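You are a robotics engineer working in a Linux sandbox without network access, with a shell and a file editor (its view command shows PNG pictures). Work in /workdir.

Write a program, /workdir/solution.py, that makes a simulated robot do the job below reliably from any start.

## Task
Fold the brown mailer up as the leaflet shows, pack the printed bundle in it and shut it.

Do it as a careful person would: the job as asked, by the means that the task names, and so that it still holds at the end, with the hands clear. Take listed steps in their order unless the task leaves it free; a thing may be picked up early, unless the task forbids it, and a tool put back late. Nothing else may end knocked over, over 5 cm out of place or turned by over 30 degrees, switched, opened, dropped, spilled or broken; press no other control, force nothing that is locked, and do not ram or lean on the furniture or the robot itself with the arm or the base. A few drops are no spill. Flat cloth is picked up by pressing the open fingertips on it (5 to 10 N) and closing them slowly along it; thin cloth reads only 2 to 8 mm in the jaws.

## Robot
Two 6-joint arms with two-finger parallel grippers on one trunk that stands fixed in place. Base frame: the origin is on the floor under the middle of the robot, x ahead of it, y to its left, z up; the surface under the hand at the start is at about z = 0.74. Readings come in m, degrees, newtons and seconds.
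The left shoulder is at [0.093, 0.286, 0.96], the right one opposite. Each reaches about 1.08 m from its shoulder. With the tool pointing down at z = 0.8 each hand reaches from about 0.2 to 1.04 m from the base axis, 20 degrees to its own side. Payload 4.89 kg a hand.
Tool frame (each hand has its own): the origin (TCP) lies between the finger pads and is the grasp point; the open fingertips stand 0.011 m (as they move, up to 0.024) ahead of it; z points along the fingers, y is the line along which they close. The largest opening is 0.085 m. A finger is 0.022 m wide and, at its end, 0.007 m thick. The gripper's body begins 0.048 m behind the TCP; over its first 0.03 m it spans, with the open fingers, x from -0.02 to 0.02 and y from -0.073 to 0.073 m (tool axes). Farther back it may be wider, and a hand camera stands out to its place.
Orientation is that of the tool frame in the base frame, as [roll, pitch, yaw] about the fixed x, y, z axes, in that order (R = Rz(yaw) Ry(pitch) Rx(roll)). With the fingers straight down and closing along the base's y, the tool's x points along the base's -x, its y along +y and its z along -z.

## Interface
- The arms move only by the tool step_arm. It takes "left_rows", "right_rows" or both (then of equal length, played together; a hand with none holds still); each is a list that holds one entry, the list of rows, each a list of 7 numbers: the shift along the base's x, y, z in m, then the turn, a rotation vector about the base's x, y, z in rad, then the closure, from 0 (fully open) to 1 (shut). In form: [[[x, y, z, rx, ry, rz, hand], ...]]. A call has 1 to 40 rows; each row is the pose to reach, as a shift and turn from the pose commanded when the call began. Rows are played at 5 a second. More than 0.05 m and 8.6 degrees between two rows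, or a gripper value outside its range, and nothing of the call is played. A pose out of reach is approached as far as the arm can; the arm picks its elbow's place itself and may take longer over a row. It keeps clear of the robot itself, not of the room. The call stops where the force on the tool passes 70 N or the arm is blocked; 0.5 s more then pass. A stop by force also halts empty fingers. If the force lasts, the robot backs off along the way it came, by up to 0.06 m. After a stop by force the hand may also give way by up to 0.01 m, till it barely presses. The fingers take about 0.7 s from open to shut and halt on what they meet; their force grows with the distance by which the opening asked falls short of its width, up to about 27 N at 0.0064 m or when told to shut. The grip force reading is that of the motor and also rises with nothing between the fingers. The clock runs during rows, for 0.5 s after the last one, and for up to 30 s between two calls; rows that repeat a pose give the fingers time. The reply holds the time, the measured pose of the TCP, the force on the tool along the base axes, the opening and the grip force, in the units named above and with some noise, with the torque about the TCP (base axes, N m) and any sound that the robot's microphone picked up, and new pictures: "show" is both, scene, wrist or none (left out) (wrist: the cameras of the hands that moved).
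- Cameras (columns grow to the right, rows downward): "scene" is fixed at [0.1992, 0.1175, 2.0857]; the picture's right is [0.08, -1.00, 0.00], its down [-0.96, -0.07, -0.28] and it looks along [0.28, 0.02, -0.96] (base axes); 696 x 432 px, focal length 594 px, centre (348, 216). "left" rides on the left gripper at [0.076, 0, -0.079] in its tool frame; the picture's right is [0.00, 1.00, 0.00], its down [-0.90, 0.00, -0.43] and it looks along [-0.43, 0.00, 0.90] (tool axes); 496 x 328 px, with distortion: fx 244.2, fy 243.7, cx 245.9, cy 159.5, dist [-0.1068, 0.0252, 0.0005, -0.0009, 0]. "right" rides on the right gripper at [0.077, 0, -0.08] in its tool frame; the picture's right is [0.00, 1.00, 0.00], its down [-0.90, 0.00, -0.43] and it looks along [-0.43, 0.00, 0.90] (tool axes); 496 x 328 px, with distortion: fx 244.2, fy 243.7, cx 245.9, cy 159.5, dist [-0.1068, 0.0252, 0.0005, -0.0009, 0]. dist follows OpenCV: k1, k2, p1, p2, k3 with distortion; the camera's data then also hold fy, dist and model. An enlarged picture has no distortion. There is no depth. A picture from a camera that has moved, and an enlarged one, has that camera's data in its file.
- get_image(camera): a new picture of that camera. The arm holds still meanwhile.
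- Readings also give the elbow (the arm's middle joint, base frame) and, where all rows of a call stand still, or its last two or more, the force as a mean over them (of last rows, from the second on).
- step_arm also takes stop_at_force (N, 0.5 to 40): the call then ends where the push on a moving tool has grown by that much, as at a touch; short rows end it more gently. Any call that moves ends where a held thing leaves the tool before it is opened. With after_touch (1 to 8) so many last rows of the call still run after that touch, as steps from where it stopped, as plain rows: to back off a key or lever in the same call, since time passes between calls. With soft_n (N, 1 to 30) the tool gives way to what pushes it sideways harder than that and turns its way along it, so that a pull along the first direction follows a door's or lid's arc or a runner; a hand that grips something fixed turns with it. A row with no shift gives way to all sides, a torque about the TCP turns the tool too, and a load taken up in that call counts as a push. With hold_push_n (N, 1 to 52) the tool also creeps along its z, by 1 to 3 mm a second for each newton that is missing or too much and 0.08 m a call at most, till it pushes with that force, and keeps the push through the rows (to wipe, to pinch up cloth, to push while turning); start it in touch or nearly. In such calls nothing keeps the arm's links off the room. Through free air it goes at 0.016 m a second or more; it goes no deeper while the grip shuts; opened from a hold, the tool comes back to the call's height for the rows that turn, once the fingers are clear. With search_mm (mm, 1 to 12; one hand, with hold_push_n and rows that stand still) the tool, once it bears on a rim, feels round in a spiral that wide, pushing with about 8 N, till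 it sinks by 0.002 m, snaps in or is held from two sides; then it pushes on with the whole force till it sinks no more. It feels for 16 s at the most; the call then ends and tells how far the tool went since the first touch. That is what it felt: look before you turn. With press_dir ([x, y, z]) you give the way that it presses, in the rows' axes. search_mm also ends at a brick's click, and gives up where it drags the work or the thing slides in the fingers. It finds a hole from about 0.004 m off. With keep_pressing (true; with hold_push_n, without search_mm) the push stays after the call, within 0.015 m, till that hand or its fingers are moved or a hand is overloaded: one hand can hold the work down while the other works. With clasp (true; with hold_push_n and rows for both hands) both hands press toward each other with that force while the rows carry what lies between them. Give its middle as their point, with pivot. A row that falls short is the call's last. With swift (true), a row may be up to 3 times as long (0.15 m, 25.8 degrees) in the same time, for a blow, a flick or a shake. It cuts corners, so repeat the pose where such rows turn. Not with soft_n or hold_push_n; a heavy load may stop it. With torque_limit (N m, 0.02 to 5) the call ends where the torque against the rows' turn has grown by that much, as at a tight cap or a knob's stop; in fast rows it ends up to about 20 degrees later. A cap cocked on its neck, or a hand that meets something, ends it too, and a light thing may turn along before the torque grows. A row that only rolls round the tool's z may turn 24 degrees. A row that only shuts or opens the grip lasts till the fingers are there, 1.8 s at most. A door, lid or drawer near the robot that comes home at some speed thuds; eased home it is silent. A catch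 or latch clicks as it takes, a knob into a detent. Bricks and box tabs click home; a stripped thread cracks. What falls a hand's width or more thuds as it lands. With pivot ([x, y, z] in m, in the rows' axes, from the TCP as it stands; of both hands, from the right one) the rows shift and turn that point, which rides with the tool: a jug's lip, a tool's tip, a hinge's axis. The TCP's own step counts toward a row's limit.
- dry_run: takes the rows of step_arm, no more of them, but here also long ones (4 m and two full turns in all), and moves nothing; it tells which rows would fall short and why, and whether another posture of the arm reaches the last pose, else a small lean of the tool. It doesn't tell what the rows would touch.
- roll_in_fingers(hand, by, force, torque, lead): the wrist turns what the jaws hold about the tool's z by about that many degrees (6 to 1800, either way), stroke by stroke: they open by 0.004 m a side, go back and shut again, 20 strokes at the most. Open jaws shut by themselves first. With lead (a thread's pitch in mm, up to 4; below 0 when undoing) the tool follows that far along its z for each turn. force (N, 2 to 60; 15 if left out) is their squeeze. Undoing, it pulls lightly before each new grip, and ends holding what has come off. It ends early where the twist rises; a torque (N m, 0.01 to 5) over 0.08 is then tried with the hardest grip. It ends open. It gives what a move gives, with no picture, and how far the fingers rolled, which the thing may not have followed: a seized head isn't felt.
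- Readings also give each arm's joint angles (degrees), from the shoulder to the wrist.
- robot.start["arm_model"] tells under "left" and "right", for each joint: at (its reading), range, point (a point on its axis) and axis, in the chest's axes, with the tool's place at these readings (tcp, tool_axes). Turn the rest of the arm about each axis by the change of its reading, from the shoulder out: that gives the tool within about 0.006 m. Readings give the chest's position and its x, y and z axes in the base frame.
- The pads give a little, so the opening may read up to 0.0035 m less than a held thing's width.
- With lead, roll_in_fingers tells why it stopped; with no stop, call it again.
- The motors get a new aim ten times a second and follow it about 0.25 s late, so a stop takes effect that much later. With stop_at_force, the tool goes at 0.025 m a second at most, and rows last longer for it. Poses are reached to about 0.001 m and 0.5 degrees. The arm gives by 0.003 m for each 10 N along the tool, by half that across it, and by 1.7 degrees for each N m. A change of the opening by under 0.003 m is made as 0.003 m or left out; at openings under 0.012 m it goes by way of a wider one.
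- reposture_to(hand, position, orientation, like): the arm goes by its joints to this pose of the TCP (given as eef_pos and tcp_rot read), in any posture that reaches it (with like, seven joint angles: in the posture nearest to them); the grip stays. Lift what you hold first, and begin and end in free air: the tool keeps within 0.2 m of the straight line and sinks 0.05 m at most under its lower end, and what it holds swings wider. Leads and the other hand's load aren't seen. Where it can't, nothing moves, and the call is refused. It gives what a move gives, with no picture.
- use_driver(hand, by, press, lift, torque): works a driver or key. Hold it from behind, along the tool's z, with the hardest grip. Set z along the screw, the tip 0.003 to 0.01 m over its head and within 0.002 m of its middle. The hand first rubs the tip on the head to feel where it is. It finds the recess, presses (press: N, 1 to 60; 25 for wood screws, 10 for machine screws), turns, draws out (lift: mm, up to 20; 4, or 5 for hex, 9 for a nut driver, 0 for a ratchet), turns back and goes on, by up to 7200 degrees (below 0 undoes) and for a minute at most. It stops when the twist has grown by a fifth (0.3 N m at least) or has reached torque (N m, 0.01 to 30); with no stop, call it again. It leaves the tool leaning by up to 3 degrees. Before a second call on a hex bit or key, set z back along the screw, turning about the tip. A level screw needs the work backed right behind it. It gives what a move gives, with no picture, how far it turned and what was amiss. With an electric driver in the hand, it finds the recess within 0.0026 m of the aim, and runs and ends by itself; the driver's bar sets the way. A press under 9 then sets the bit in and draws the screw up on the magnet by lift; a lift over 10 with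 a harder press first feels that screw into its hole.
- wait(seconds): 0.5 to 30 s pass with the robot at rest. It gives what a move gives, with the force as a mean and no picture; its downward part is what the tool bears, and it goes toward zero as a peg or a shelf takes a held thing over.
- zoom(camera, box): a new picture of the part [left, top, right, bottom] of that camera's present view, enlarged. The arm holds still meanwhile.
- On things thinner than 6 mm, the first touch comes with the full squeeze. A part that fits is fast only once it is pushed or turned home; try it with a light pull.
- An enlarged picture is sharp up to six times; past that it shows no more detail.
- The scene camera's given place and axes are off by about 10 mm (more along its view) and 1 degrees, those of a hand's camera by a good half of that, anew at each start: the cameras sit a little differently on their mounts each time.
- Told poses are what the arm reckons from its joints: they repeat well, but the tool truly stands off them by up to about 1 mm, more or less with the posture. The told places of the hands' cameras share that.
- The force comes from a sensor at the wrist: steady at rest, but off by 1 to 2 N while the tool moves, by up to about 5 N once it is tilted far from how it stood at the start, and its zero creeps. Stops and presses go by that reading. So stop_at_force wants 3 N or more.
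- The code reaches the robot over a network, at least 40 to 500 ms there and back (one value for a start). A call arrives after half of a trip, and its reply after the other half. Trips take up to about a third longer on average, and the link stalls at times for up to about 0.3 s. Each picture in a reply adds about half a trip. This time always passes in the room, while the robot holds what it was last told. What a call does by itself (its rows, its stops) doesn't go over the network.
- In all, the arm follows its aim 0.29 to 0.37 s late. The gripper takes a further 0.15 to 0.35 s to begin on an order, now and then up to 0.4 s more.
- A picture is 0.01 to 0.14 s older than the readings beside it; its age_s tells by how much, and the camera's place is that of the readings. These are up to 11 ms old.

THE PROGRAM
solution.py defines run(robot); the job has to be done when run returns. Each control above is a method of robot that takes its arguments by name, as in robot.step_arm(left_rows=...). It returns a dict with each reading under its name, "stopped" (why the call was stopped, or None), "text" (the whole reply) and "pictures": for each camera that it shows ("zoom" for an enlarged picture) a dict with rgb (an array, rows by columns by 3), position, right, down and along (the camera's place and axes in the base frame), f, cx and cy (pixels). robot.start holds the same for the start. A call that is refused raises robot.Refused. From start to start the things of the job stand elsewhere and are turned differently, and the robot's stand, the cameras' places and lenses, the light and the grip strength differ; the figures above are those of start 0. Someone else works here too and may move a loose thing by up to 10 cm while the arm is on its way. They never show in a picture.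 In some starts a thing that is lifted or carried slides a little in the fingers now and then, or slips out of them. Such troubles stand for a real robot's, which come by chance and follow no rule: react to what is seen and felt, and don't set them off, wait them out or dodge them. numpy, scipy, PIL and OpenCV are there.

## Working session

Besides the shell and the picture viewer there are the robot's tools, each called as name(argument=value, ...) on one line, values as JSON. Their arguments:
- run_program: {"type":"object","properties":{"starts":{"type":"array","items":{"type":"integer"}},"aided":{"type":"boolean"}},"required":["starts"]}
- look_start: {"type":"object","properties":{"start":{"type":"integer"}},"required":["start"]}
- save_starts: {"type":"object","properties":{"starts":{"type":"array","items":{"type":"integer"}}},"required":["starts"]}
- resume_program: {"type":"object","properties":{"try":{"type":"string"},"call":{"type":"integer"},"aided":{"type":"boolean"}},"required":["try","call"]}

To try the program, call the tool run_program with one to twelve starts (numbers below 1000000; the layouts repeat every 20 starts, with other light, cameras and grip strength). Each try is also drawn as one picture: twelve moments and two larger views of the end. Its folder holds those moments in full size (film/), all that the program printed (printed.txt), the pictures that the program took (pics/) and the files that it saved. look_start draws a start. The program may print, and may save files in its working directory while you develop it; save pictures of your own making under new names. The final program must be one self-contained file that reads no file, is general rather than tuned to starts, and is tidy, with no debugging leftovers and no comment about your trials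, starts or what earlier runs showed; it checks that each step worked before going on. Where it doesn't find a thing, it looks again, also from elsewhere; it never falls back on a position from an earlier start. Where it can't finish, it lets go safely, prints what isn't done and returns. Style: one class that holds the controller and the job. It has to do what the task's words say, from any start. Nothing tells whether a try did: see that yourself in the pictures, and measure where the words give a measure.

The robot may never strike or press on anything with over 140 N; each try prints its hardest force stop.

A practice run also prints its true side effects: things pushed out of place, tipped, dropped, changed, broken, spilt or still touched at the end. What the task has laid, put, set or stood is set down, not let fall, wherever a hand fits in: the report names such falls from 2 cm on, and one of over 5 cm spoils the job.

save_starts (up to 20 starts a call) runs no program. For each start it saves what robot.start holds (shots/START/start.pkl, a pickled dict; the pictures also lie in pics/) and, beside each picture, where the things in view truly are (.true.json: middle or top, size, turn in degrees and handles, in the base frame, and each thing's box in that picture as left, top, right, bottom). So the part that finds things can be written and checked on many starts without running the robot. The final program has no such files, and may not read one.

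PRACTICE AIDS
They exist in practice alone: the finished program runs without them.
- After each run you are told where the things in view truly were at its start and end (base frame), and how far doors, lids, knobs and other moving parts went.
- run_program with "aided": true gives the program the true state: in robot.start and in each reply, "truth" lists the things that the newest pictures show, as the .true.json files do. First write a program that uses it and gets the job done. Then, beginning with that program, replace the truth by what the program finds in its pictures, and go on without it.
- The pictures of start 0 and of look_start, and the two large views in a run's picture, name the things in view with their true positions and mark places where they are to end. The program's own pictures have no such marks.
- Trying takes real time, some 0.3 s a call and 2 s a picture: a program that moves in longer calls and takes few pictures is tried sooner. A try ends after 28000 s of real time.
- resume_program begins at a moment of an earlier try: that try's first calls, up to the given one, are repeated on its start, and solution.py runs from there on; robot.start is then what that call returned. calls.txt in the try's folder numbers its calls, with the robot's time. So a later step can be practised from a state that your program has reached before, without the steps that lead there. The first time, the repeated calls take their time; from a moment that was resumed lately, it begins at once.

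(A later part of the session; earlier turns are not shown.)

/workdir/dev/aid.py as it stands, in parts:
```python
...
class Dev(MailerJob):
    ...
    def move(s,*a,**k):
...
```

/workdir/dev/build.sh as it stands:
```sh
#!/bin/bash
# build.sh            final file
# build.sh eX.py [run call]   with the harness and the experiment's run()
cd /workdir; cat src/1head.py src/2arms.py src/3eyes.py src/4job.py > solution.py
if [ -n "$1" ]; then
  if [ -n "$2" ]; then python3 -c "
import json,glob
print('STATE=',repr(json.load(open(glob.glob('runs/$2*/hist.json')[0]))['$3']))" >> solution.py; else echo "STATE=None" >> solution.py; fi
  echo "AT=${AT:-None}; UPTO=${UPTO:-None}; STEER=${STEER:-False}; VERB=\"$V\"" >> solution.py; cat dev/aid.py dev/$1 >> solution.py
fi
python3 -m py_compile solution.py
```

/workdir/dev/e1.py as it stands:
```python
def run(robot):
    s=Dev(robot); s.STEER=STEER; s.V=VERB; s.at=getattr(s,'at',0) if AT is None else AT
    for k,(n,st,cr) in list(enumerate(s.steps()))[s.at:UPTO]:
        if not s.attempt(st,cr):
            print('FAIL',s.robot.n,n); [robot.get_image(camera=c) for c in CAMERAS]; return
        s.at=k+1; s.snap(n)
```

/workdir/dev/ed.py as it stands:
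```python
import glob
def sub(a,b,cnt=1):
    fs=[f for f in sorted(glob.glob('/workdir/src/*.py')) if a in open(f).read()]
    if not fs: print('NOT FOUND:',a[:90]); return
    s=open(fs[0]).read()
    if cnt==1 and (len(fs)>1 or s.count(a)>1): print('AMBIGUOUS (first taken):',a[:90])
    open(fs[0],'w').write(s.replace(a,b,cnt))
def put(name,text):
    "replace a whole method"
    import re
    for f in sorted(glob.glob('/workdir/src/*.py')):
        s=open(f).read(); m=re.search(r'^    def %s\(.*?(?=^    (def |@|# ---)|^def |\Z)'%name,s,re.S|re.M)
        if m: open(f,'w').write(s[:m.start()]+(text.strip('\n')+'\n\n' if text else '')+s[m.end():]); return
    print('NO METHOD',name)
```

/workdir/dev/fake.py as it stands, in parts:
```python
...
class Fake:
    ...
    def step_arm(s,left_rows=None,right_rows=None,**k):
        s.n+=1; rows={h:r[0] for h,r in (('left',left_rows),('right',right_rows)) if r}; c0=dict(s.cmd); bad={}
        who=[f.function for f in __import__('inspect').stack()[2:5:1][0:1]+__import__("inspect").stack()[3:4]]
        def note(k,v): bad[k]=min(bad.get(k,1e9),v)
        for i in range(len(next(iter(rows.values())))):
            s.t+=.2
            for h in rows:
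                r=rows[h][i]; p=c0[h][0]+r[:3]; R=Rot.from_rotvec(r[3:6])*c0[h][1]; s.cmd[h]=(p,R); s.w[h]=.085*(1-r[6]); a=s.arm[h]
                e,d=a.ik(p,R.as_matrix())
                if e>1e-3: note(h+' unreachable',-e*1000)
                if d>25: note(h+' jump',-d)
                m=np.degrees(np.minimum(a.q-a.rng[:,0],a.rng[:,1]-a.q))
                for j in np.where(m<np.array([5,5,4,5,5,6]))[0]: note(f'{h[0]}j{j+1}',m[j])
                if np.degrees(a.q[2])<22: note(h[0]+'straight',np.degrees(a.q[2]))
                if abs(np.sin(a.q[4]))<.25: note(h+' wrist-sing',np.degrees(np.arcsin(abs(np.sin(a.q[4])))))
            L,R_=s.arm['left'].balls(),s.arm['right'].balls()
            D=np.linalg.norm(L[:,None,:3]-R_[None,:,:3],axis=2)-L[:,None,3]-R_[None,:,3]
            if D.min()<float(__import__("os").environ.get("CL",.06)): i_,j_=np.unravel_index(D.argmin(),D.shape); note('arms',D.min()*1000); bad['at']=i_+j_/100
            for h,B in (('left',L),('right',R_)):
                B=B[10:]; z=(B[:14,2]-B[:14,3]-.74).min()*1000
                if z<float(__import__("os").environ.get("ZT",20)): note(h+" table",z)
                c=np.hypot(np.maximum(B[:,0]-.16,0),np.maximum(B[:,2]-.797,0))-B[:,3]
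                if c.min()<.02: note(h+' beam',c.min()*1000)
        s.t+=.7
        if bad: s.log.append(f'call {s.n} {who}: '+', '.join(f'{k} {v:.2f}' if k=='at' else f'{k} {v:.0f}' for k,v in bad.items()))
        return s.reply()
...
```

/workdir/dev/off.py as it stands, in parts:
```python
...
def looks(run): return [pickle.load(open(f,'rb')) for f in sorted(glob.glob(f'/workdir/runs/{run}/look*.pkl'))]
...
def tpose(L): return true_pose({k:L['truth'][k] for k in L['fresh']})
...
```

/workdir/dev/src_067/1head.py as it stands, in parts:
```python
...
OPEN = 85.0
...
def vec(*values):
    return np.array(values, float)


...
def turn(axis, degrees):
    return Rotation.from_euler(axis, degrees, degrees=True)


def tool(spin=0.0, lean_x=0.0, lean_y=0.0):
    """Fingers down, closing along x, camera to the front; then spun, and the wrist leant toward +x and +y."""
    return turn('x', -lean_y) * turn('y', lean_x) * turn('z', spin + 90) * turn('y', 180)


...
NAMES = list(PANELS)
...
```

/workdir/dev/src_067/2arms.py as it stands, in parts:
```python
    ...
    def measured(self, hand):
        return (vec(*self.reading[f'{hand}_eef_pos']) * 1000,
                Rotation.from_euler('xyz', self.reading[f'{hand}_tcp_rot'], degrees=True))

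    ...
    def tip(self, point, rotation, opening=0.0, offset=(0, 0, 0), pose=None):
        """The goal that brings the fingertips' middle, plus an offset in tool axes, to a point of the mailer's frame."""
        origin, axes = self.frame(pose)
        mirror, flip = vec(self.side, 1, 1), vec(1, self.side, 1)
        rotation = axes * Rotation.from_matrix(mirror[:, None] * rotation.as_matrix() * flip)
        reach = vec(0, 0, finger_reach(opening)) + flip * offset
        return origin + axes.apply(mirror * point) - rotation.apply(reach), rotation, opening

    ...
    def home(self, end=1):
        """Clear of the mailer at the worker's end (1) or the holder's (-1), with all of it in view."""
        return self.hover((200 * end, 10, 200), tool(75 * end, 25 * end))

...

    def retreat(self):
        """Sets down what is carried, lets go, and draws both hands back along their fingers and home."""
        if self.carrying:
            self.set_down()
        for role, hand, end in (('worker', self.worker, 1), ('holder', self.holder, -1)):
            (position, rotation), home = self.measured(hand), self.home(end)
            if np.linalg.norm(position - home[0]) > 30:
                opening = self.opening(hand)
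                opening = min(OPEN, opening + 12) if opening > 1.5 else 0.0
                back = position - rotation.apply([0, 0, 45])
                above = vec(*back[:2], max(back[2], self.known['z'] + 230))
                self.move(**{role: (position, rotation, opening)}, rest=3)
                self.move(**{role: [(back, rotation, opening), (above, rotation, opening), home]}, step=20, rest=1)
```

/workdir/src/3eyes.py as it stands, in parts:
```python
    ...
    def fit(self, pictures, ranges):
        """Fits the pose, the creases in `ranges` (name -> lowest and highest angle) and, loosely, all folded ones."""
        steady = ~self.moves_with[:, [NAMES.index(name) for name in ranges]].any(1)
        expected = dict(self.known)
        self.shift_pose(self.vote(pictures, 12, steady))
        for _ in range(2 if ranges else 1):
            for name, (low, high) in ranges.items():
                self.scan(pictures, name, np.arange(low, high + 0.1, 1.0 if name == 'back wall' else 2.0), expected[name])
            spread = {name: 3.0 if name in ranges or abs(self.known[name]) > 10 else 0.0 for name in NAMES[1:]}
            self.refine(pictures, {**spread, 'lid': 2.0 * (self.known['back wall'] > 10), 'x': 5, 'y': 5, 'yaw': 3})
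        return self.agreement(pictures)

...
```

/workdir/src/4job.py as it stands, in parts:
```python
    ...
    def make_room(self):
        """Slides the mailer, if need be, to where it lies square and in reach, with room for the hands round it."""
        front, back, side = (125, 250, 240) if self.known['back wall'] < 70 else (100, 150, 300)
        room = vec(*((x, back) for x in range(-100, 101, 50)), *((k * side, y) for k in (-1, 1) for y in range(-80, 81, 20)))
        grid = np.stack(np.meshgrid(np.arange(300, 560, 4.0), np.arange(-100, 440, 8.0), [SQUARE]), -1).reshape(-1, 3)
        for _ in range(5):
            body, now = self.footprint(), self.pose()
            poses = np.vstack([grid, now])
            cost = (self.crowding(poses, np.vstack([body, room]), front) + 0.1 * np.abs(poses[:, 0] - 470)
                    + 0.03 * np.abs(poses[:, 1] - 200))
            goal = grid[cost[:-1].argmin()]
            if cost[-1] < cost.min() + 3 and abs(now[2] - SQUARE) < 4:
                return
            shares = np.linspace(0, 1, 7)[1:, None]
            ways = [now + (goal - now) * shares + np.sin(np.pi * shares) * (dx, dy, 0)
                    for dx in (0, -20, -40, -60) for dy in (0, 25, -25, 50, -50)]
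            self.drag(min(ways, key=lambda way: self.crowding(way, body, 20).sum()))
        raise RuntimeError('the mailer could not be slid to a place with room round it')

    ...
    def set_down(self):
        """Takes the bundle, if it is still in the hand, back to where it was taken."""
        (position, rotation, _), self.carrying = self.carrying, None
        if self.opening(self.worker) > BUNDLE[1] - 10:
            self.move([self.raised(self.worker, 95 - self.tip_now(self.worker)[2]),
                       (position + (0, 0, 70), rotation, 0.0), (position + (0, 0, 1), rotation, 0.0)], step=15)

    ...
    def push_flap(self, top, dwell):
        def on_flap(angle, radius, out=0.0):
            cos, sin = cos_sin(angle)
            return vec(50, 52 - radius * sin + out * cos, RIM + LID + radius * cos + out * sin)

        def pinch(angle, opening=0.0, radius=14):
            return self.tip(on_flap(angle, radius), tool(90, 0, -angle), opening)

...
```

View /workdir/runs/074_start54/film.png

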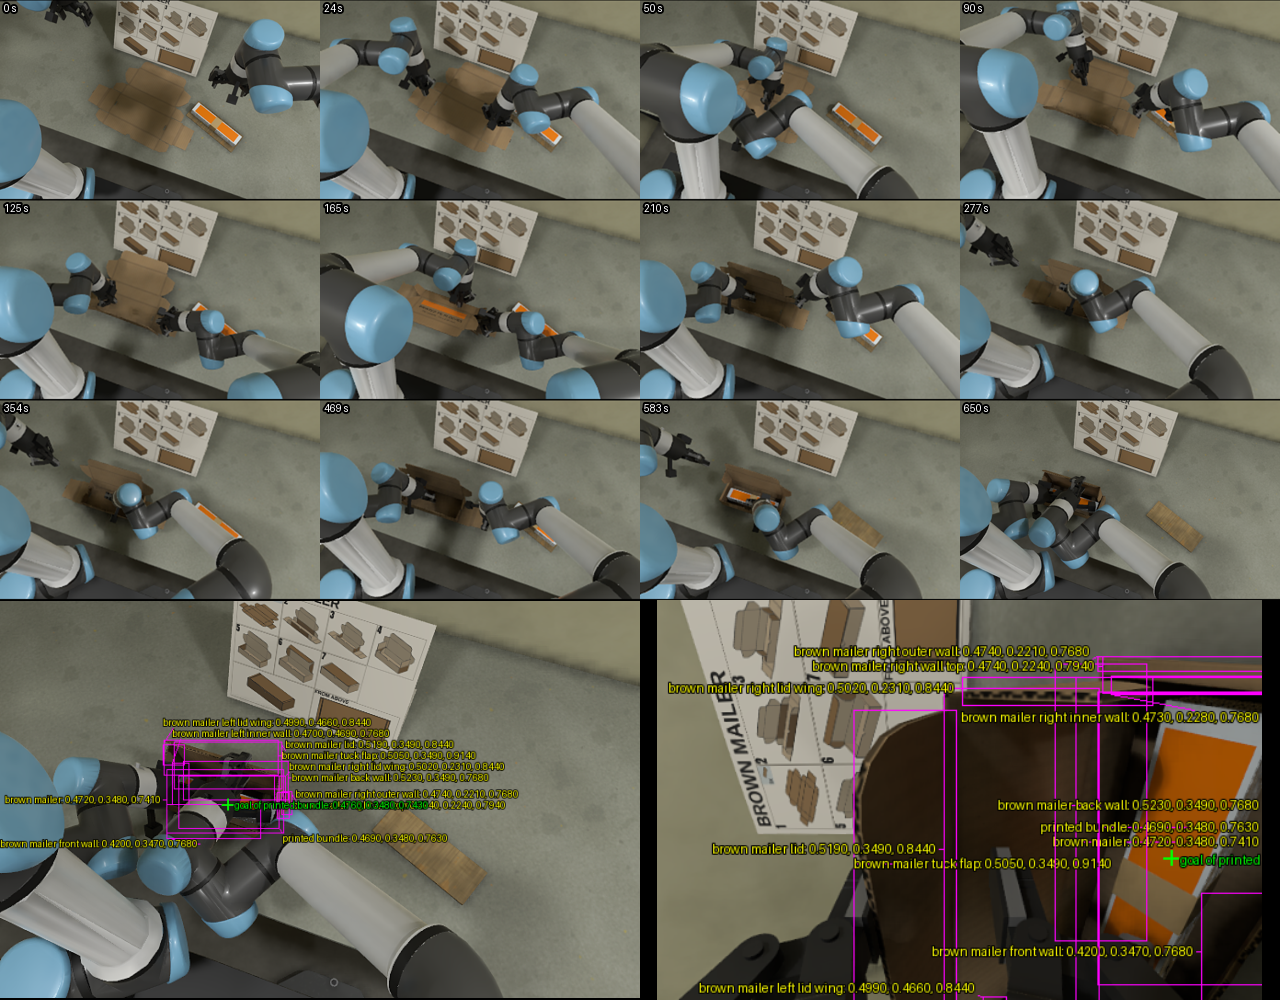

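```bash
cd /workdir/dev && time CL=.075 ZT=60 PARTS=1 python3 dry.py 472,348 472,280 472,180 445,348
```

```text
== (472, 348) 238 604
   fold the front wall up push_front_wall:arms 14; push_front_wall:at 3.2; pry:arms 52; pry:at 2.2;
   fold the back wall up push_back_wall:arms 38; push_back_wall:at 28.34;
   fold the right ears in push_ear:arms 19; push_ear:at 28.27;
   fold the left ears in push_ear:arms 19; push_ear:at 27.3;
   lock the left side wall straighten_walls:arms 54; straighten_walls:at 28.3; roll_side:arms 27; roll_side:at 28.3; seat_tab:arms 36; seat_tab:at 28.3;
   lock the right side wall roll_side:arms 27; roll_side:at 28.3; seat_tab:arms 36; seat_tab:at 28.3;
   fold the tuck flap push_flap:arms 26; push_flap:at 28.3;
   shut the lid lower_lid:arms 71; lower_lid:at 33.33; tuck_in:arms 57; tuck_in:at 33.33;
== (472, 280) 238 604
   fold the front wall up pry:arms 68; pry:at 28.27; push_front_wall:arms 14; push_front_wall:at 28.27;
   fold the back wall up push_back_wall:arms 38; push_back_wall:at 28.34;
   fold the right ears in push_ear:arms 19; push_ear:at 28.27;
   fold the left ears in push_ear:arms 19; push_ear:at 27.3;
   lock the left side wall straighten_walls:arms 54; straighten_walls:at 28.3; roll_side:arms 27; roll_side:at 28.3; seat_tab:arms 36; seat_tab:at 28.3;
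   lock the right side wall roll_side:arms 27; roll_side:at 28.3; seat_tab:arms 36; seat_tab:at 28.3;
   fold the tuck flap push_flap:arms 42; push_flap:at 28.3;
   shut the lid lower_lid:arms 71; lower_lid:at 33.33; tuck_in:arms 57; tuck_in:at 33.33;
== (472, 180) 238 603
   fold the front wall up pry:arms 68; pry:at 28.27; push_front_wall:arms 14; push_front_wall:at 28.27;
   fold the back wall up push_back_wall:arms 38; push_back_wall:at 28.34;
   fold the right ears in push_ear:arms 19; push_ear:at 28.27;
   fold the left ears in push_ear:arms 19; push_ear:at 27.3;
   lock the left side wall straighten_walls:arms 54; straighten_walls:at 28.3; roll_side:arms 27; roll_side:at 28.3; seat_tab:arms 36; seat_tab:at 28.3;
   lock the right side wall roll_side:arms 27; roll_side:at 28.3; seat_tab:arms 36; seat_tab:at 28.3;
   fold the tuck flap push_flap:arms 42; push_flap:at 28.3;
   shut the lid lower_lid:arms 71; lower_lid:at 33.33; tuck_in:arms 57; tuck_in:at 33.33;
== (445, 348) 238 604
   fold the front wall up push_front_wall:arms 14; push_front_wall:at 3.2; pry:arms 39; pry:at 2.2; fold:arms 74; fold:at 20.23;
   fold the back wall up push_back_wall:arms 38; push_back_wall:at 28.34;
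   fold the right ears in push_ear:arms 19; push_ear:at 28.27;
   fold the left ears in push_ear:arms 19; push_ear:at 27.3;
   lock the left side wall straighten_walls:arms 54; straighten_walls:at 28.3; roll_side:arms 27; roll_side:at 28.3; seat_tab:arms 36; seat_tab:at 28.3;
   lock the right side wall roll_side:arms 27; roll_side:at 28.3; seat_tab:arms 36; seat_tab:at 28.3;
   fold the tuck flap push_flap:arms 10; push_flap:at 28.3;
   shut the lid lower_lid:arms 71; lower_lid:at 33.33; tuck_in:arms 57; tuck_in:at 33.33;
real	0m13.166s
user	0m24.201s
sys	0m0.341s
```

```bash
cd /workdir/dev && python3 - <<'EOF'
s=open('fake.py').read()
s=s.replace('''            if D.min()<float(__import__("os").environ.get("CL",.06)): i_,j_=np.unravel_index(D.argmin(),D.shape); note('arms',D.min()*1000); bad['at']=i_+j_/100''',
'''            if __import__("os").environ.get("LINKS"): D[24:,24:]=1
            if D.min()<float(__import__("os").environ.get("CL",.06)): i_,j_=np.unravel_index(D.argmin(),D.shape); note('arms'+'-'.join('UEFVWH'[np.searchsorted([8,10,18,21,24],k,'right')] for k in (i_,j_)),D.min()*1000)''')
open('fake.py','w').write(s)
EOF
LINKS=1 CL=.08 ZT=40 python3 dry.py 472,348 472,300 472,240 472,120 445,348 445,280 400,280 400,200
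```

```text
== (472, 348) 238 604
   fold the front wall up push_front_wall:armsU-V 47; pry:armsU-V 52; pry:armsH-W 75; pry:armsV-F 77; push_front_wall:armsH-W 40; push_front_wall:armsW-W 60; fold:armsV-W 75; fold:armsV-H 76;
   fold the right ears in push_ear:armsH-W 69; push_ear:armsW-H 59;
   fold the left ears in push_ear:armsW-H 69; push_ear:armsH-W 59;
   lock the left side wall straighten_walls:armsH-W 78; roll_side:armsH-W 66; roll_side:armsW-H 68; seat_tab:armsW-H 79; seat_tab:armsH-W 80;
   lock the right side wall roll_side:armsW-H 66; roll_side:armsH-W 68; seat_tab:armsH-W 79; seat_tab:armsW-H 80;
   fold the tuck flap push_flap:armsW-W 63; push_flap:armsU-V 26; push_flap:armsW-H 68;
== (472, 300) 238 604
   fold the front wall up push_front_wall:armsU-V 73; pry:armsU-V 77; pry:armsH-W 75; push_front_wall:armsW-W 60; push_front_wall:armsH-W 40; fold:armsV-W 77; fold:armsV-H 79;
   fold the right ears in push_ear:armsH-W 69; push_ear:armsW-H 59;
   fold the left ears in push_ear:armsW-H 69; push_ear:armsH-W 59;
   lock the left side wall straighten_walls:armsH-W 78; roll_side:armsH-W 66; roll_side:armsW-H 68; seat_tab:armsW-H 79; seat_tab:armsH-W 80;
   lock the right side wall roll_side:armsW-H 66; roll_side:armsH-W 68; seat_tab:armsH-W 79; seat_tab:armsW-H 80;
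   fold the tuck flap push_flap:armsW-H 68; push_flap:armsW-W 57;
== (472, 240) 238 603
   fold the front wall up pry:armsH-W 75; push_front_wall:armsW-W 60; push_front_wall:armsH-W 40; fold:armsV-W 79;
   fold the right ears in push_ear:armsH-W 69; push_ear:armsW-H 59;
   fold the left ears in push_ear:armsW-H 69; push_ear:armsH-W 59;
   lock the left side wall straighten_walls:armsH-W 78; roll_side:armsH-W 66; roll_side:armsW-H 68; seat_tab:armsW-H 79; seat_tab:armsH-W 80;
   lock the right side wall roll_side:armsW-H 66; roll_side:armsH-W 68; seat_tab:armsH-W 79; seat_tab:armsW-H 80;
   fold the tuck flap push_flap:armsW-H 66;
== (472, 120) 238 603
   fold the front wall up pry:armsH-W 75; push_front_wall:armsH-W 40;
   fold the right ears in push_ear:armsH-W 69; push_ear:armsW-H 59;
   fold the left ears in push_ear:armsW-H 69; push_ear:armsH-W 59;
   lock the left side wall straighten_walls:armsH-W 78; roll_side:armsH-W 66; roll_side:armsW-H 68; seat_tab:armsW-H 79; seat_tab:armsH-W 80;
   lock the right side wall roll_side:armsW-H 66; roll_side:armsH-W 68; seat_tab:armsH-W 79; seat_tab:armsW-H 80;
   fold the tuck flap push_flap:armsW-H 66;
== (445, 348) 238 604
   fold the front wall up push_front_wall:armsU-W 78; push_front_wall:armsU-V 34; pry:armsU-V 39; pry:armsH-W 75; push_front_wall:armsW-W 63; push_front_wall:armsH-W 40; fold:armsU-V 74; fold:armsV-W 75; fold:armsV-H 76;
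   fold the right ears in push_ear:armsH-W 69; push_ear:armsW-H 59;
   fold the left ears in push_ear:armsW-H 69; push_ear:armsH-W 59;
   lock the left side wall straighten_walls:armsH-W 78; roll_side:armsH-W 66; roll_side:armsW-H 68; seat_tab:armsW-H 79; seat_tab:armsH-W 80;
   lock the right side wall roll_side:armsW-H 66; roll_side:armsH-W 68; seat_tab:armsH-W 79; seat_tab:armsW-H 80;
   fold the tuck flap push_flap:armsU-V 10; push_flap:armsW-W 73; push_flap:armsW-H 68;
== (445, 280) 238 604
   fold the front wall up push_front_wall:armsU-W 71; pry:armsU-V 79; pry:armsH-W 75; push_front_wall:armsU-V 74; push_front_wall:armsW-W 60; push_front_wall:armsH-W 40; fold:armsV-W 78;
   fold the right ears in push_ear:armsH-W 69; push_ear:armsW-H 59;
   fold the left ears in push_ear:armsW-H 69; push_ear:armsH-W 59;
   lock the left side wall straighten_walls:armsH-W 78; roll_side:armsH-W 66; roll_side:armsW-H 68; seat_tab:armsW-H 79; seat_tab:armsH-W 80;
   lock the right side wall roll_side:armsW-H 66; roll_side:armsH-W 68; seat_tab:armsH-W 79; seat_tab:armsW-H 80;
   fold the right lid wing press:lj3 4;
   fold the tuck flap press:lj3 4; push_flap:armsW-H 68; push_flap:armsW-W 58;
== (400, 280) 238 604
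   fold the front wall up push_front_wall:armsU-H 44; pry:armsU-W 55; pry:armsU-V 68; pry:armsH-W 75; push_front_wall:armsU-V 49; push_front_wall:armsW-W 60; push_front_wall:armsH-W 40; push_front_wall:armsU-W 72; fold:armsV-W 78;
   fold the right ears in push_ear:armsH-W 69; push_ear:armsW-H 59;
   fold the left ears in push_ear:lj3 -2; push_ear:armsW-H 69; push_ear:armsH-W 59;
   lock the left side wall straighten_walls:armsH-W 78; roll_side:armsH-W 66; roll_side:armsW-H 68; seat_tab:armsW-H 79; seat_tab:armsH-W 80;
   lock the right side wall roll_side:armsW-H 66; roll_side:armsH-W 68; seat_tab:armsH-W 79; seat_tab:armsW-H 80;
   pack the bundle lay_bundle:armsU-H 74; grip:armsU-H 74;
   fold the right lid wing press:lj3 -4; release:lj3 -2;
   fold the tuck flap press:lj3 -4; push_flap:armsW-W 57; push_flap:armsU-W 46; push_flap:armsW-H 68; release:lj3 -2;
   shut the lid tuck_in:lj3 1;
== (400, 200) 238 603
   fold the front wall up pry:armsH-W 75; push_front_wall:armsH-W 40; push_front_wall:armsW-W 64;
   fold the right ears in push_ear:armsH-W 69; push_ear:armsW-H 59;
   fold the left ears in push_ear:lj3 -1; push_ear:armsW-H 69; push_ear:armsH-W 59;
   lock the left side wall straighten_walls:armsH-W 78; roll_side:armsH-W 66; roll_side:armsW-H 68; seat_tab:armsW-H 79; seat_tab:armsH-W 80;
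   lock the right side wall roll_side:armsW-H 66; roll_side:armsH-W 68; seat_tab:armsH-W 79; seat_tab:armsW-H 80;
   fold the right lid wing press:lj3 -1; release:lj3 0;
   fold the tuck flap press:lj3 -1; push_flap:armsW-H 66; release:lj3 0;
   shut the lid tuck_in:lj3 -1;
```

```bash
cd /workdir && PYTHONPATH=dev python3 - <<'EOF'
from ed import *
sub("return self.tip(on_flap(angle, radius), tool(90, 0, -angle), opening)","return self.tip(on_flap(angle, radius) + (12, 0, 0), tool(90, 16, -angle), opening)")
put('retreat','''
    def retreat(self):
        """Sets down what is carried and takes both hands home; one that the other blocks has a second turn."""
        if self.carrying:
            self.set_down()
        for role, hand, end in 2 * [('worker', self.worker, 1), ('holder', self.holder, -1)]:
            with contextlib.suppress(RuntimeError):
                self.draw_back(role, hand, self.home(end))

    def draw_back(self, role, hand, home):
        """Lets go and draws a hand back along its fingers, up and home."""
        (position, rotation), opening = self.measured(hand), self.opening(hand)
        if np.linalg.norm(position - home[0]) > 30:
            opening = min(OPEN, opening + 12) if opening > 1.5 else 0.0
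            back = position - rotation.apply([0, 0, 45])
            above = vec(*back[:2], max(back[2], self.known['z'] + 230))
            self.move(**{role: (position, rotation, opening)}, rest=3)
            self.move(**{role: [(back, rotation, opening), (above, rotation, opening), home]}, step=20, rest=1)
''')
EOF
cd dev; LINKS=1 CL=.058 ZT=40 python3 dry.py 472,400 472,348 472,120 445,348 450,60 530,300 | grep -v "^==.*xx"; cd ..; AT=12 V="TF L" dev/build.sh e1.py 074_start54 295
```

```text
== (472, 400) 238 605
   find the blank and the bundle survey:right unreachable -91; survey:right jump -26; survey:rj3 -89; survey:rstraight -87; survey:rj2 -2; survey:right table 3;
   make room for the long walls drag:rj2 -6; drag:rj3 -91; drag:rstraight -89; drag:right table -27;
   fold the front wall up hold:right table 10; press:right table 10; push_front_wall:rj2 -1; push_front_wall:rj3 -89; push_front_wall:rstraight -87; push_front_wall:right table 8; push_front_wall:armsU-V 25; pry:rj3 -46; pry:rstraight -44; pry:armsU-V 31; pry:rj2 4; push_front_wall:armsH-W 40; fold:rj3 -91; fold:rstraight -89; fold:rj2 -1; fold:right table 9; release:right table 10;
   fold the back wall up hold:right table 10; press:right table -162; back_wall:rj2 -10; back_wall:rj3 -91; back_wall:rstraight -89; back_wall:right table -162; press:rj2 -30; press:rj3 -103; press:rstraight -101; push_back_wall:right table -162; fold:right table -162; release:rj2 -27; release:rj3 -99; release:rstraight -97; release:right table -147;
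   make room for the side walls drag:rj2 -17; drag:rj3 -91; drag:rstraight -89; drag:right table -94;
   fold the right ears in hold:right table 10; press:right table 10; push_ear:rj2 -27; push_ear:rj3 -103; push_ear:rstraight -101; push_ear:right table -147; fold:rj2 -17; fold:rj3 -101; fold:rstraight -99; fold:right table -90; release:right table 10;
   fold the left ears in hold:rj2 -4; hold:rj3 -89; hold:rstraight -87; hold:right table -9; press:rj2 -8; press:rj3 -62; press:rstraight -60; press:right table -40; push_ear:right table -40; fold:right table -40; release:rj2 -6; release:rj3 -91; release:rstraight -89; release:right table -24;
   lock the left side wall hold:rj2 -4; hold:rj3 -89; hold:rstraight -87; hold:right table -9; press:rj2 -8; press:rj3 -62; press:rstraight -60; press:right table -40; straighten_walls:right table -40; raise_side:right table -40; pry:right table -40; side_wall:right table -40; side_wall:rj2 -8; side_wall:rj3 -62; side_wall:rstraight -60; roll_side:right table -40; seat_tab:right table -40; look_at_side:right table -40; release:rj2 -6; release:rj3 -91; release:rstraight -89; release:right table -24;
   lock the right side wall hold:right table 10; press:right table 10; raise_side:rj2 -36; raise_side:rj3 -113; raise_side:rstraight -111; raise_side:right table -185; pry:rj2 -17; pry:rj3 -91; pry:rstraight -89; pry:right table -93; side_wall:rj2 -16; side_wall:rj3 -104; side_wall:rstraight -102; side_wall:right table -87; roll_side:rj2 -29; roll_side:rj3 -110; roll_side:rstraight -108; roll_side:right table -154; seat_tab:rj2 -3; seat_tab:rj3 -66; seat_tab:rstraight -64; seat_tab:right table -6; look_at_side:rj2 -0; look_at_side:rj3 -88; look_at_side:rstraight -86; look_at_side:right table 12; release:right table 10;
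   pack the bundle find_bundle:rj2 -1; find_bundle:rj3 -91; find_bundle:rstraight -89; find_bundle:right table 10; fetch_bundle:rj3 -107; fetch_bundle:rstraight -105; fetch_bundle:rj2 -19; fetch_bundle:right table -104; grip:rj2 -20; grip:rj3 -107; grip:rstraight -105; grip:right table -111; lay_bundle:rj3 -32; lay_bundle:rstraight -30; pack:rj3 -29; pack:rstraight -27;
   fold the left lid wing hold:rj2 -7; hold:rj3 -91; hold:rstraight -89; hold:right table -29; press:rj2 -14; press:rj3 -76; press:rstraight -74; press:right table -74; push_wing:right table -74; fold:right table -74; lid_wing:right table -74; release:rj2 -11; release:rj3 -91; release:rstraight -89; release:right table -59;
   fold the right lid wing hold:right table 10; press:right table 10; push_wing:rj2 -22; push_wing:rj3 -103; push_wing:rstraight -101; push_wing:right table -122; fold:rj2 -17; fold:rj3 -96; fold:rstraight -94; fold:right table -94; lid_wing:rj2 -5; lid_wing:rj3 -93; lid_wing:rstraight -91; lid_wing:right table -17; release:right table 10;
   fold the tuck flap hold:right table 10; press:right table 10; push_flap:rj2 -14; push_flap:rj3 -91; push_flap:rstraight -89; push_flap:right table -78; push_flap:armsU-V 46; push_flap:right beam 16; fold:rj3 -91; fold:rstraight -89; fold:rj2 -5; fold:right table -17; tuck_flap:rj2 -5; tuck_flap:rj3 -93; tuck_flap:rstraight -91; tuck_flap:right table -17; release:right table 10;
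   shut the lid lower_lid:right table -39; lower_lid:rj2 -8; lower_lid:rj3 -90; lower_lid:rstraight -88; tuck_in:right table -52; tuck_in:rj2 -10; tuck_in:rj3 -75; tuck_in:rstraight -73; shut_lid:rj2 -13; shut_lid:rj3 -91; shut_lid:rstraight -89; shut_lid:right table -67;
== (472, 348) 238 604
   fold the front wall up push_front_wall:armsU-V 47; pry:armsU-V 52; push_front_wall:armsH-W 40;
== (472, 120) 238 603
   fold the front wall up push_front_wall:armsH-W 40;
== (445, 348) 238 604
   fold the front wall up push_front_wall:armsU-V 34; pry:armsU-V 39; push_front_wall:armsH-W 40;
== (450, 60) 238 603
   fold the front wall up push_front_wall:armsH-W 40;
== (530, 300) 238 604
   fold the front wall up push_front_wall:armsH-W 40;
```

resume_program(try="074_start54", call=295, aided=true)

```text
start 54: the program ran to its end; ended at 722 s after 56 calls; force stops 0; side effects: none; picture: runs/075_start54/film.png
truly, at the start (base frame, m): brown mailer middle [0.453, 0.221, 0.741], turned -98.0 degrees; printed bundle middle [0.514, -0.095, 0.766], turned 67.0 degrees; brown mailer inside top [0.457, 0.22, 0.743], turned -98.0 degrees; bundle board middle [0.514, -0.095, 0.743], turned -23.0 degrees; brown mailer right lid wing middle [0.587, 0.065, 0.741], turned to 0.0 degrees (shut 90.0, open 0.0); brown mailer right back ear middle [0.507, 0.065, 0.741], turned to 0.0 degrees (shut 90.0, open 0.0); brown mailer right inner wall middle [0.422, 0.01, 0.741], turned to 0.0 degrees (shut 90.0, open 0.0); brown mailer right wall top middle [0.426, 0.039, 0.741], turned to 0.0 degrees (shut 90.0, open 0.0); brown mailer right outer wall middle [0.431, 0.068, 0.741], turned to -0.0 degrees (shut 90.0, open 0.0); brown mailer left inner wall middle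 [0.484, 0.431, 0.741], turned to 0.0 degrees (shut 90.0, open 0.0); brown mailer left back ear middle [0.55, 0.354, 0.741], turned to 0.0 degrees (shut 90.0, open 0.0); brown mailer left wall top middle [0.48, 0.403, 0.741], turned to 0.0 degrees (shut 90.0, open 0.0); brown mailer left lid wing middle [0.626, 0.332, 0.741], turned to 0.0 degrees (shut 90.0, open 0.0); brown mailer left outer wall middle [0.475, 0.373, 0.741], turned to -0.0 degrees (shut 90.0, open 0.0); brown mailer right front ear middle [0.356, 0.087, 0.741], turned to -0.0 degrees (shut 90.0, open 0.0); brown mailer lid middle [0.606, 0.198, 0.741], turned to -0.0 degrees (shut 90.0, open 0.0)
truly, at the end (base frame, m): brown mailer right wall top middle [0.472, 0.224, 0.794], turned to 94.0 degrees (shut 90.0, open 0.0); brown mailer left wall top middle [0.475, 0.472, 0.794], turned to 94.7 degrees (shut 90.0, open 0.0); brown mailer right lid wing middle [0.472, 0.232, 0.773], turned to 88.8 degrees (shut 90.0, open 0.0); brown mailer right outer wall middle [0.472, 0.221, 0.768], turned to 89.5 degrees (shut 90.0, open 0.0); brown mailer left lid wing middle [0.476, 0.464, 0.773], turned to 88.8 degrees (shut 90.0, open 0.0); brown mailer left outer wall middle [0.475, 0.476, 0.768], turned to 89.5 degrees (shut 90.0, open 0.0); brown mailer right inner wall middle [0.472, 0.228, 0.768], turned to 85.3 degrees (shut 90.0, open 0.0); brown mailer left inner wall middle [0.475, 0.468, 0.768], turned to 84.5 degrees (shut 90.0, open 0.0); brown mailer lid middle [0.474, 0.348, 0.792], turned to 91.2 degrees (shut 90.0, open 0.0); brown mailer back wall middle [0.524, 0.347, 0.768], turned to 91.1 degrees (shut 90.0, open 0.0); brown mailer tuck flap middle [0.425, 0.349, 0.767], turned to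 88.4 degrees (shut 90.0, open 0.0); brown mailer front wall middle [0.422, 0.349, 0.768], turned to 89.3 degrees (shut 90.0, open 0.0); bundle board middle [0.514, -0.095, 0.743], turned -23.0 degrees; mailer leaflet middle [0.816, 0.249, 0.873], turned -93.0 degrees
truly, parts that move: brown mailer right lid wing turns from 90 (shut) to 0 (open) degrees: 0 at the start, 0 to 150.6 on the way, 88.8 at the end; brown mailer right back ear turns from 90 (shut) to 0 (open) degrees: 0 at the start, -27.8 to 151.7 on the way, 89.4 at the end; brown mailer right inner wall turns from 90 (shut) to 0 (open) degrees: 0 at the start, -15.5 to 110.5 on the way, 85.3 at the end; brown mailer right wall top turns from 90 (shut) to 0 (open) degrees: 0 at the start, -12.2 to 99.2 on the way, 94 at the end; brown mailer right outer wall turns from 90 (shut) to 0 (open) degrees: -0 at the start, -0 to 90.5 on the way, 89.5 at the end; brown mailer left inner wall turns from 90 (shut) to 0 (open) degrees: 0 at the start, -17.8 to 109.2 on the way, 84.5 at the end; brown mailer left back ear turns from 90 (shut) to 0 (open) degrees: 0 at the start, -27.8 to 155.1 on the way, 89.4 at the end; brown mailer left wall top turns from 90 (shut) to 0 (open) degrees: 0 at the start, -13.4 to 98.9 on the way, 94.7 at the end
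  296 [199.    8.3 198.8] w0.0 W[-2 3 0] H[-1 1 2] L -0.4 TF 1.2 [ 0.2  0.2 -0.1]
  299 [198.5   8.2 198.8] w0.0 W[-2 3 0] H[-0 0 2] L -0.4 TF 1.2 [-0.2  0.4 -0.2]
  300 [198.7   7.9 199. ] w0.0 W[-2 3 0] H[1 -1 18] L -0.4 TF 1.2 [-0.2  0.4 -0.2]
  301 [198.8   7.8 199.1] w0.0 W[-2 3 0] H[2 -1 25] L -0.4 TF 1.2 [-0.2  0.4 -0.2]
 TF150>  304 [ 61.1  52.  223.2] w30.0 W[-1 1 -0] H[2 -1 24] L -0.4 TF 1.2 [-0.6  0.3 -0.3]
  305 [ 61.3  52.7 167.4] w30.0 W[-2 0 -0] H[2 -1 25] L -0.4 TF 1.2 [-0.6  0.3 -0.3]
  306 [ 60.9  52.1 166.8] w3.2 W[-2 0 -1] H[2 -1 25] L -0.1 TF 0.7 [-0.6  0.3 -0.3]
  307 [ 61.1  44.8 165.7] w2.9 W[-3 1 4] H[2 -1 24] L 1.0 TF 29.6 [-0.6  0.6 -0.2]
  308 [ 60.8  45.3 164.9] w30.0 W[-2 2 0] H[2 -1 25] L 1.0 TF 24.6 [-0.6  0.6 -0.2]
  309 [164.2  27.4 188.9] w0.0 W[-3 2 1] H[2 -1 25] L 1.0 TF 24.6 [-0.6  0.6 -0.2]
  312 [ 49.5  32.5 201.7] w0.0 W[-2 1 0] H[2 -1 25] L 1.0 TF 24.6 [ 0.6  0.1 -0. ]
  313 [ 42.   19.6 119.8] w0.0 W[-3 -1 5] H[2 -1 24] L -0.4 TF 144.0 [0.3 0.2 0.2]
  315 [ 49.6   0.5 218.4] w0.0 W[-1 2 0] H[2 -1 24] L -1.3 TF 83.1 [0.3 0.2 0.2]
  316 [165.5  27.3 189.2] w0.0 W[-4 2 0] H[1 -1 24] L -1.3 TF 83.1 [0.3 0.2 0.2]
83  319 [199.    7.2 198.6] w0.0 W[-3 2 -0] H[2 -1 25] L -1.3 TF 83.1 [-0.1 -0.  -0.1]
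  320 [198.9   7.5 198.5] w0.0 W[-1 2 0] H[0 1 1] TF 83.1 [ 0.1 -0.  -0.1]
 =12@320  [321 z206 2N L-1 TF83 d0] @323 LWT 73/95!!   [324 z173 2N L-1 TF83 d-0]  [325 z159 5N L-1 TF85 d-0]  [326 z158 4N L3 TF85 d-0]  [327 z156 4N L8 TF85 d-0]  [328 z154 5N L13 TF85 d-0]  [329 z150 6N L19 TF85 d-0]  [330 z145 9N L26 TF85 d-0]  [331 z139 12N L32 TF85 d-0]  [332 z132 11N L39 TF85 d-0]  [333 z122 9N L48 TF84 d2] @335 LWT 72/95!!   [336 z103 1N L48 TF84 d0]  [337 z93 4N L51 TF83 d-1]  [338 z92 3N L52 TF83 d-1]  [339 z92 3N L52 TF83 d-1]  [340 z92 3N L52 TF114 d-1]  [341 z87 3N L58 TF116 d-0]  [342 z84 7N L61 TF116 d-0]  [343 z79 8N L67 TF115 d-0]  [344 z77 5N L69 TF103 d-0]  [345 z69 5N L77 TF100 d-0]  [346 z62 5N L84 TF95 d-0]  [347 z56 7N L92 TF88 d-0]  [348 z56 14N L92 TF88 d-0]  [349 z199 -0N L91 d-0] @351 LWT 73/95!!  =13@351
```

```bash
cd /workdir; PYTHONPATH=dev python3 - <<'EOF'
from ed import *
sub('''            spread = {name: 3.0 if name in ranges or abs(self.known[name]) > 10 else 0.0 for name in NAMES[1:]}
''','''            folded = [name for name in NAMES[1:] if abs(self.known[name]) > 10 and not name.endswith(('top', 'inner wall'))]
            spread = dict.fromkeys([*ranges, *folded], 3.0)
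''')
sub("np.arange(-100, 440, 8.0)","np.arange(-100, 360, 8.0)")
EOF
cd dev; python3 - <<'EOF'
from off import *
for d in sorted(glob.glob('/workdir/runs/0[67]*')):
    Ls=looks(os.path.basename(d)); B=[(L['n'],L['truth']['printed bundle']) for L in Ls if 'printed bundle' in L['fresh']]
    if len(Ls)<30: continue
    c0=np.array(B[0][1]['centre']); pre=[np.linalg.norm(np.array(b['centre'])-c0)*1000 for n,b in B if abs(b['centre'][2]-.766)<.002 and b['centre'][1]<0.0]
    held=[(n,round(b['centre'][2]*1000-740)) for n,b in B if b['centre'][2]>.775]
    P=[(L['n'],tpose(L)) for L in Ls if tpose(L) is not None]; J=[(b[0],round(float(np.linalg.norm((b[1]-a[1])[:2])))) for a,b in zip(P,P[1:]) if np.linalg.norm((b[1]-a[1])[:2])>9]
    print(os.path.basename(d),'bundle moved %.0f'%max(pre),held,J)
EOF
```

```text
063_start10 bundle moved 0 [(251, 54), (253, 98), (254, 98)] [(25, 155), (35, 19), (345, 11), (364, 12)]
063_start14 bundle moved 1 [(335, 54), (337, 98), (338, 98)] [(25, 71), (93, 51)]
063_start5 bundle moved 0 [(247, 54), (249, 98), (250, 98)] [(25, 12), (93, 49)]
067_start1 bundle moved 0 [(258, 49), (260, 92), (261, 92)] [(25, 182), (93, 100), (117, 16)]
067_start2 bundle moved 0 [(247, 54), (249, 98), (250, 98)] [(25, 68)]
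067_start3 bundle moved 0 [(247, 54), (249, 97), (250, 97)] [(25, 58), (93, 48)]
067_start6 bundle moved 0 [(261, 54), (263, 98), (264, 98)] [(25, 39), (35, 9), (103, 60)]
070_start27 bundle moved 0 [(248, 54), (250, 98), (251, 98)] [(25, 57), (93, 40)]
070_start28 bundle moved 0 [(238, 54), (240, 98), (241, 98)] [(83, 74)]
070_start31 bundle moved 0 [(235, 53), (237, 98), (238, 98)] [(25, 94)]
070_start32 bundle moved 0 [(255, 54), (257, 98), (258, 98)] [(25, 45), (101, 86)]
072_start29 bundle moved 0 [] [(25, 29), (131, 25), (134, 73), (150, 51), (163, 62), (179, 82), (182, 48)]
072_start33 bundle moved 0 [(248, 54), (250, 98), (251, 98)] [(25, 85), (93, 46)]
072_start35 bundle moved 0 [(248, 54), (250, 96), (251, 96)] [(25, 18), (91, 49)]
072_start36 bundle moved 0 [(256, 53), (258, 97), (259, 97)] [(25, 56), (93, 45)]
072_start37 bundle moved 0 [(246, 54), (248, 98), (249, 98)] [(25, 46)]
072_start39 bundle moved 0 [(256, 55), (258, 98), (259, 98)] [(25, 49), (92, 96)]
072_start40 bundle moved 0 [(258, 54), (260, 98), (261, 98)] [(25, 44), (93, 53), (345, 9), (355, 15), (365, 14), (376, 10), (387, 50)]
074_start29 bundle moved 0 [(258, 53), (260, 97), (261, 98)] [(25, 28), (102, 25)]
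074_start38 bundle moved 0 [(259, 53), (261, 97), (262, 97)] [(25, 17), (92, 68)]
074_start40 bundle moved 0 [(257, 54), (259, 98), (260, 98)] [(25, 43), (93, 53)]
074_start44 bundle moved 0 [(247, 54), (249, 97), (250, 97)] [(25, 26), (92, 36)]
074_start45 bundle moved 0 [(246, 54), (248, 98), (249, 98)] [(25, 11), (92, 50)]
074_start50 bundle moved 0 [(249, 53), (251, 98), (252, 98)] [(25, 166)]
074_start54 bundle moved 0 [(248, 54), (250, 97), (251, 97)] [(25, 64), (93, 58)]
```

```bash
cd /workdir && dev/build.sh && rm -rf dev/src_076 && cp -r src dev/src_076 && tail -5 solution.py
```

```text
        print('The mailer is folded, packed and shut.')


def run(robot):
    MailerJob(robot).work()
```

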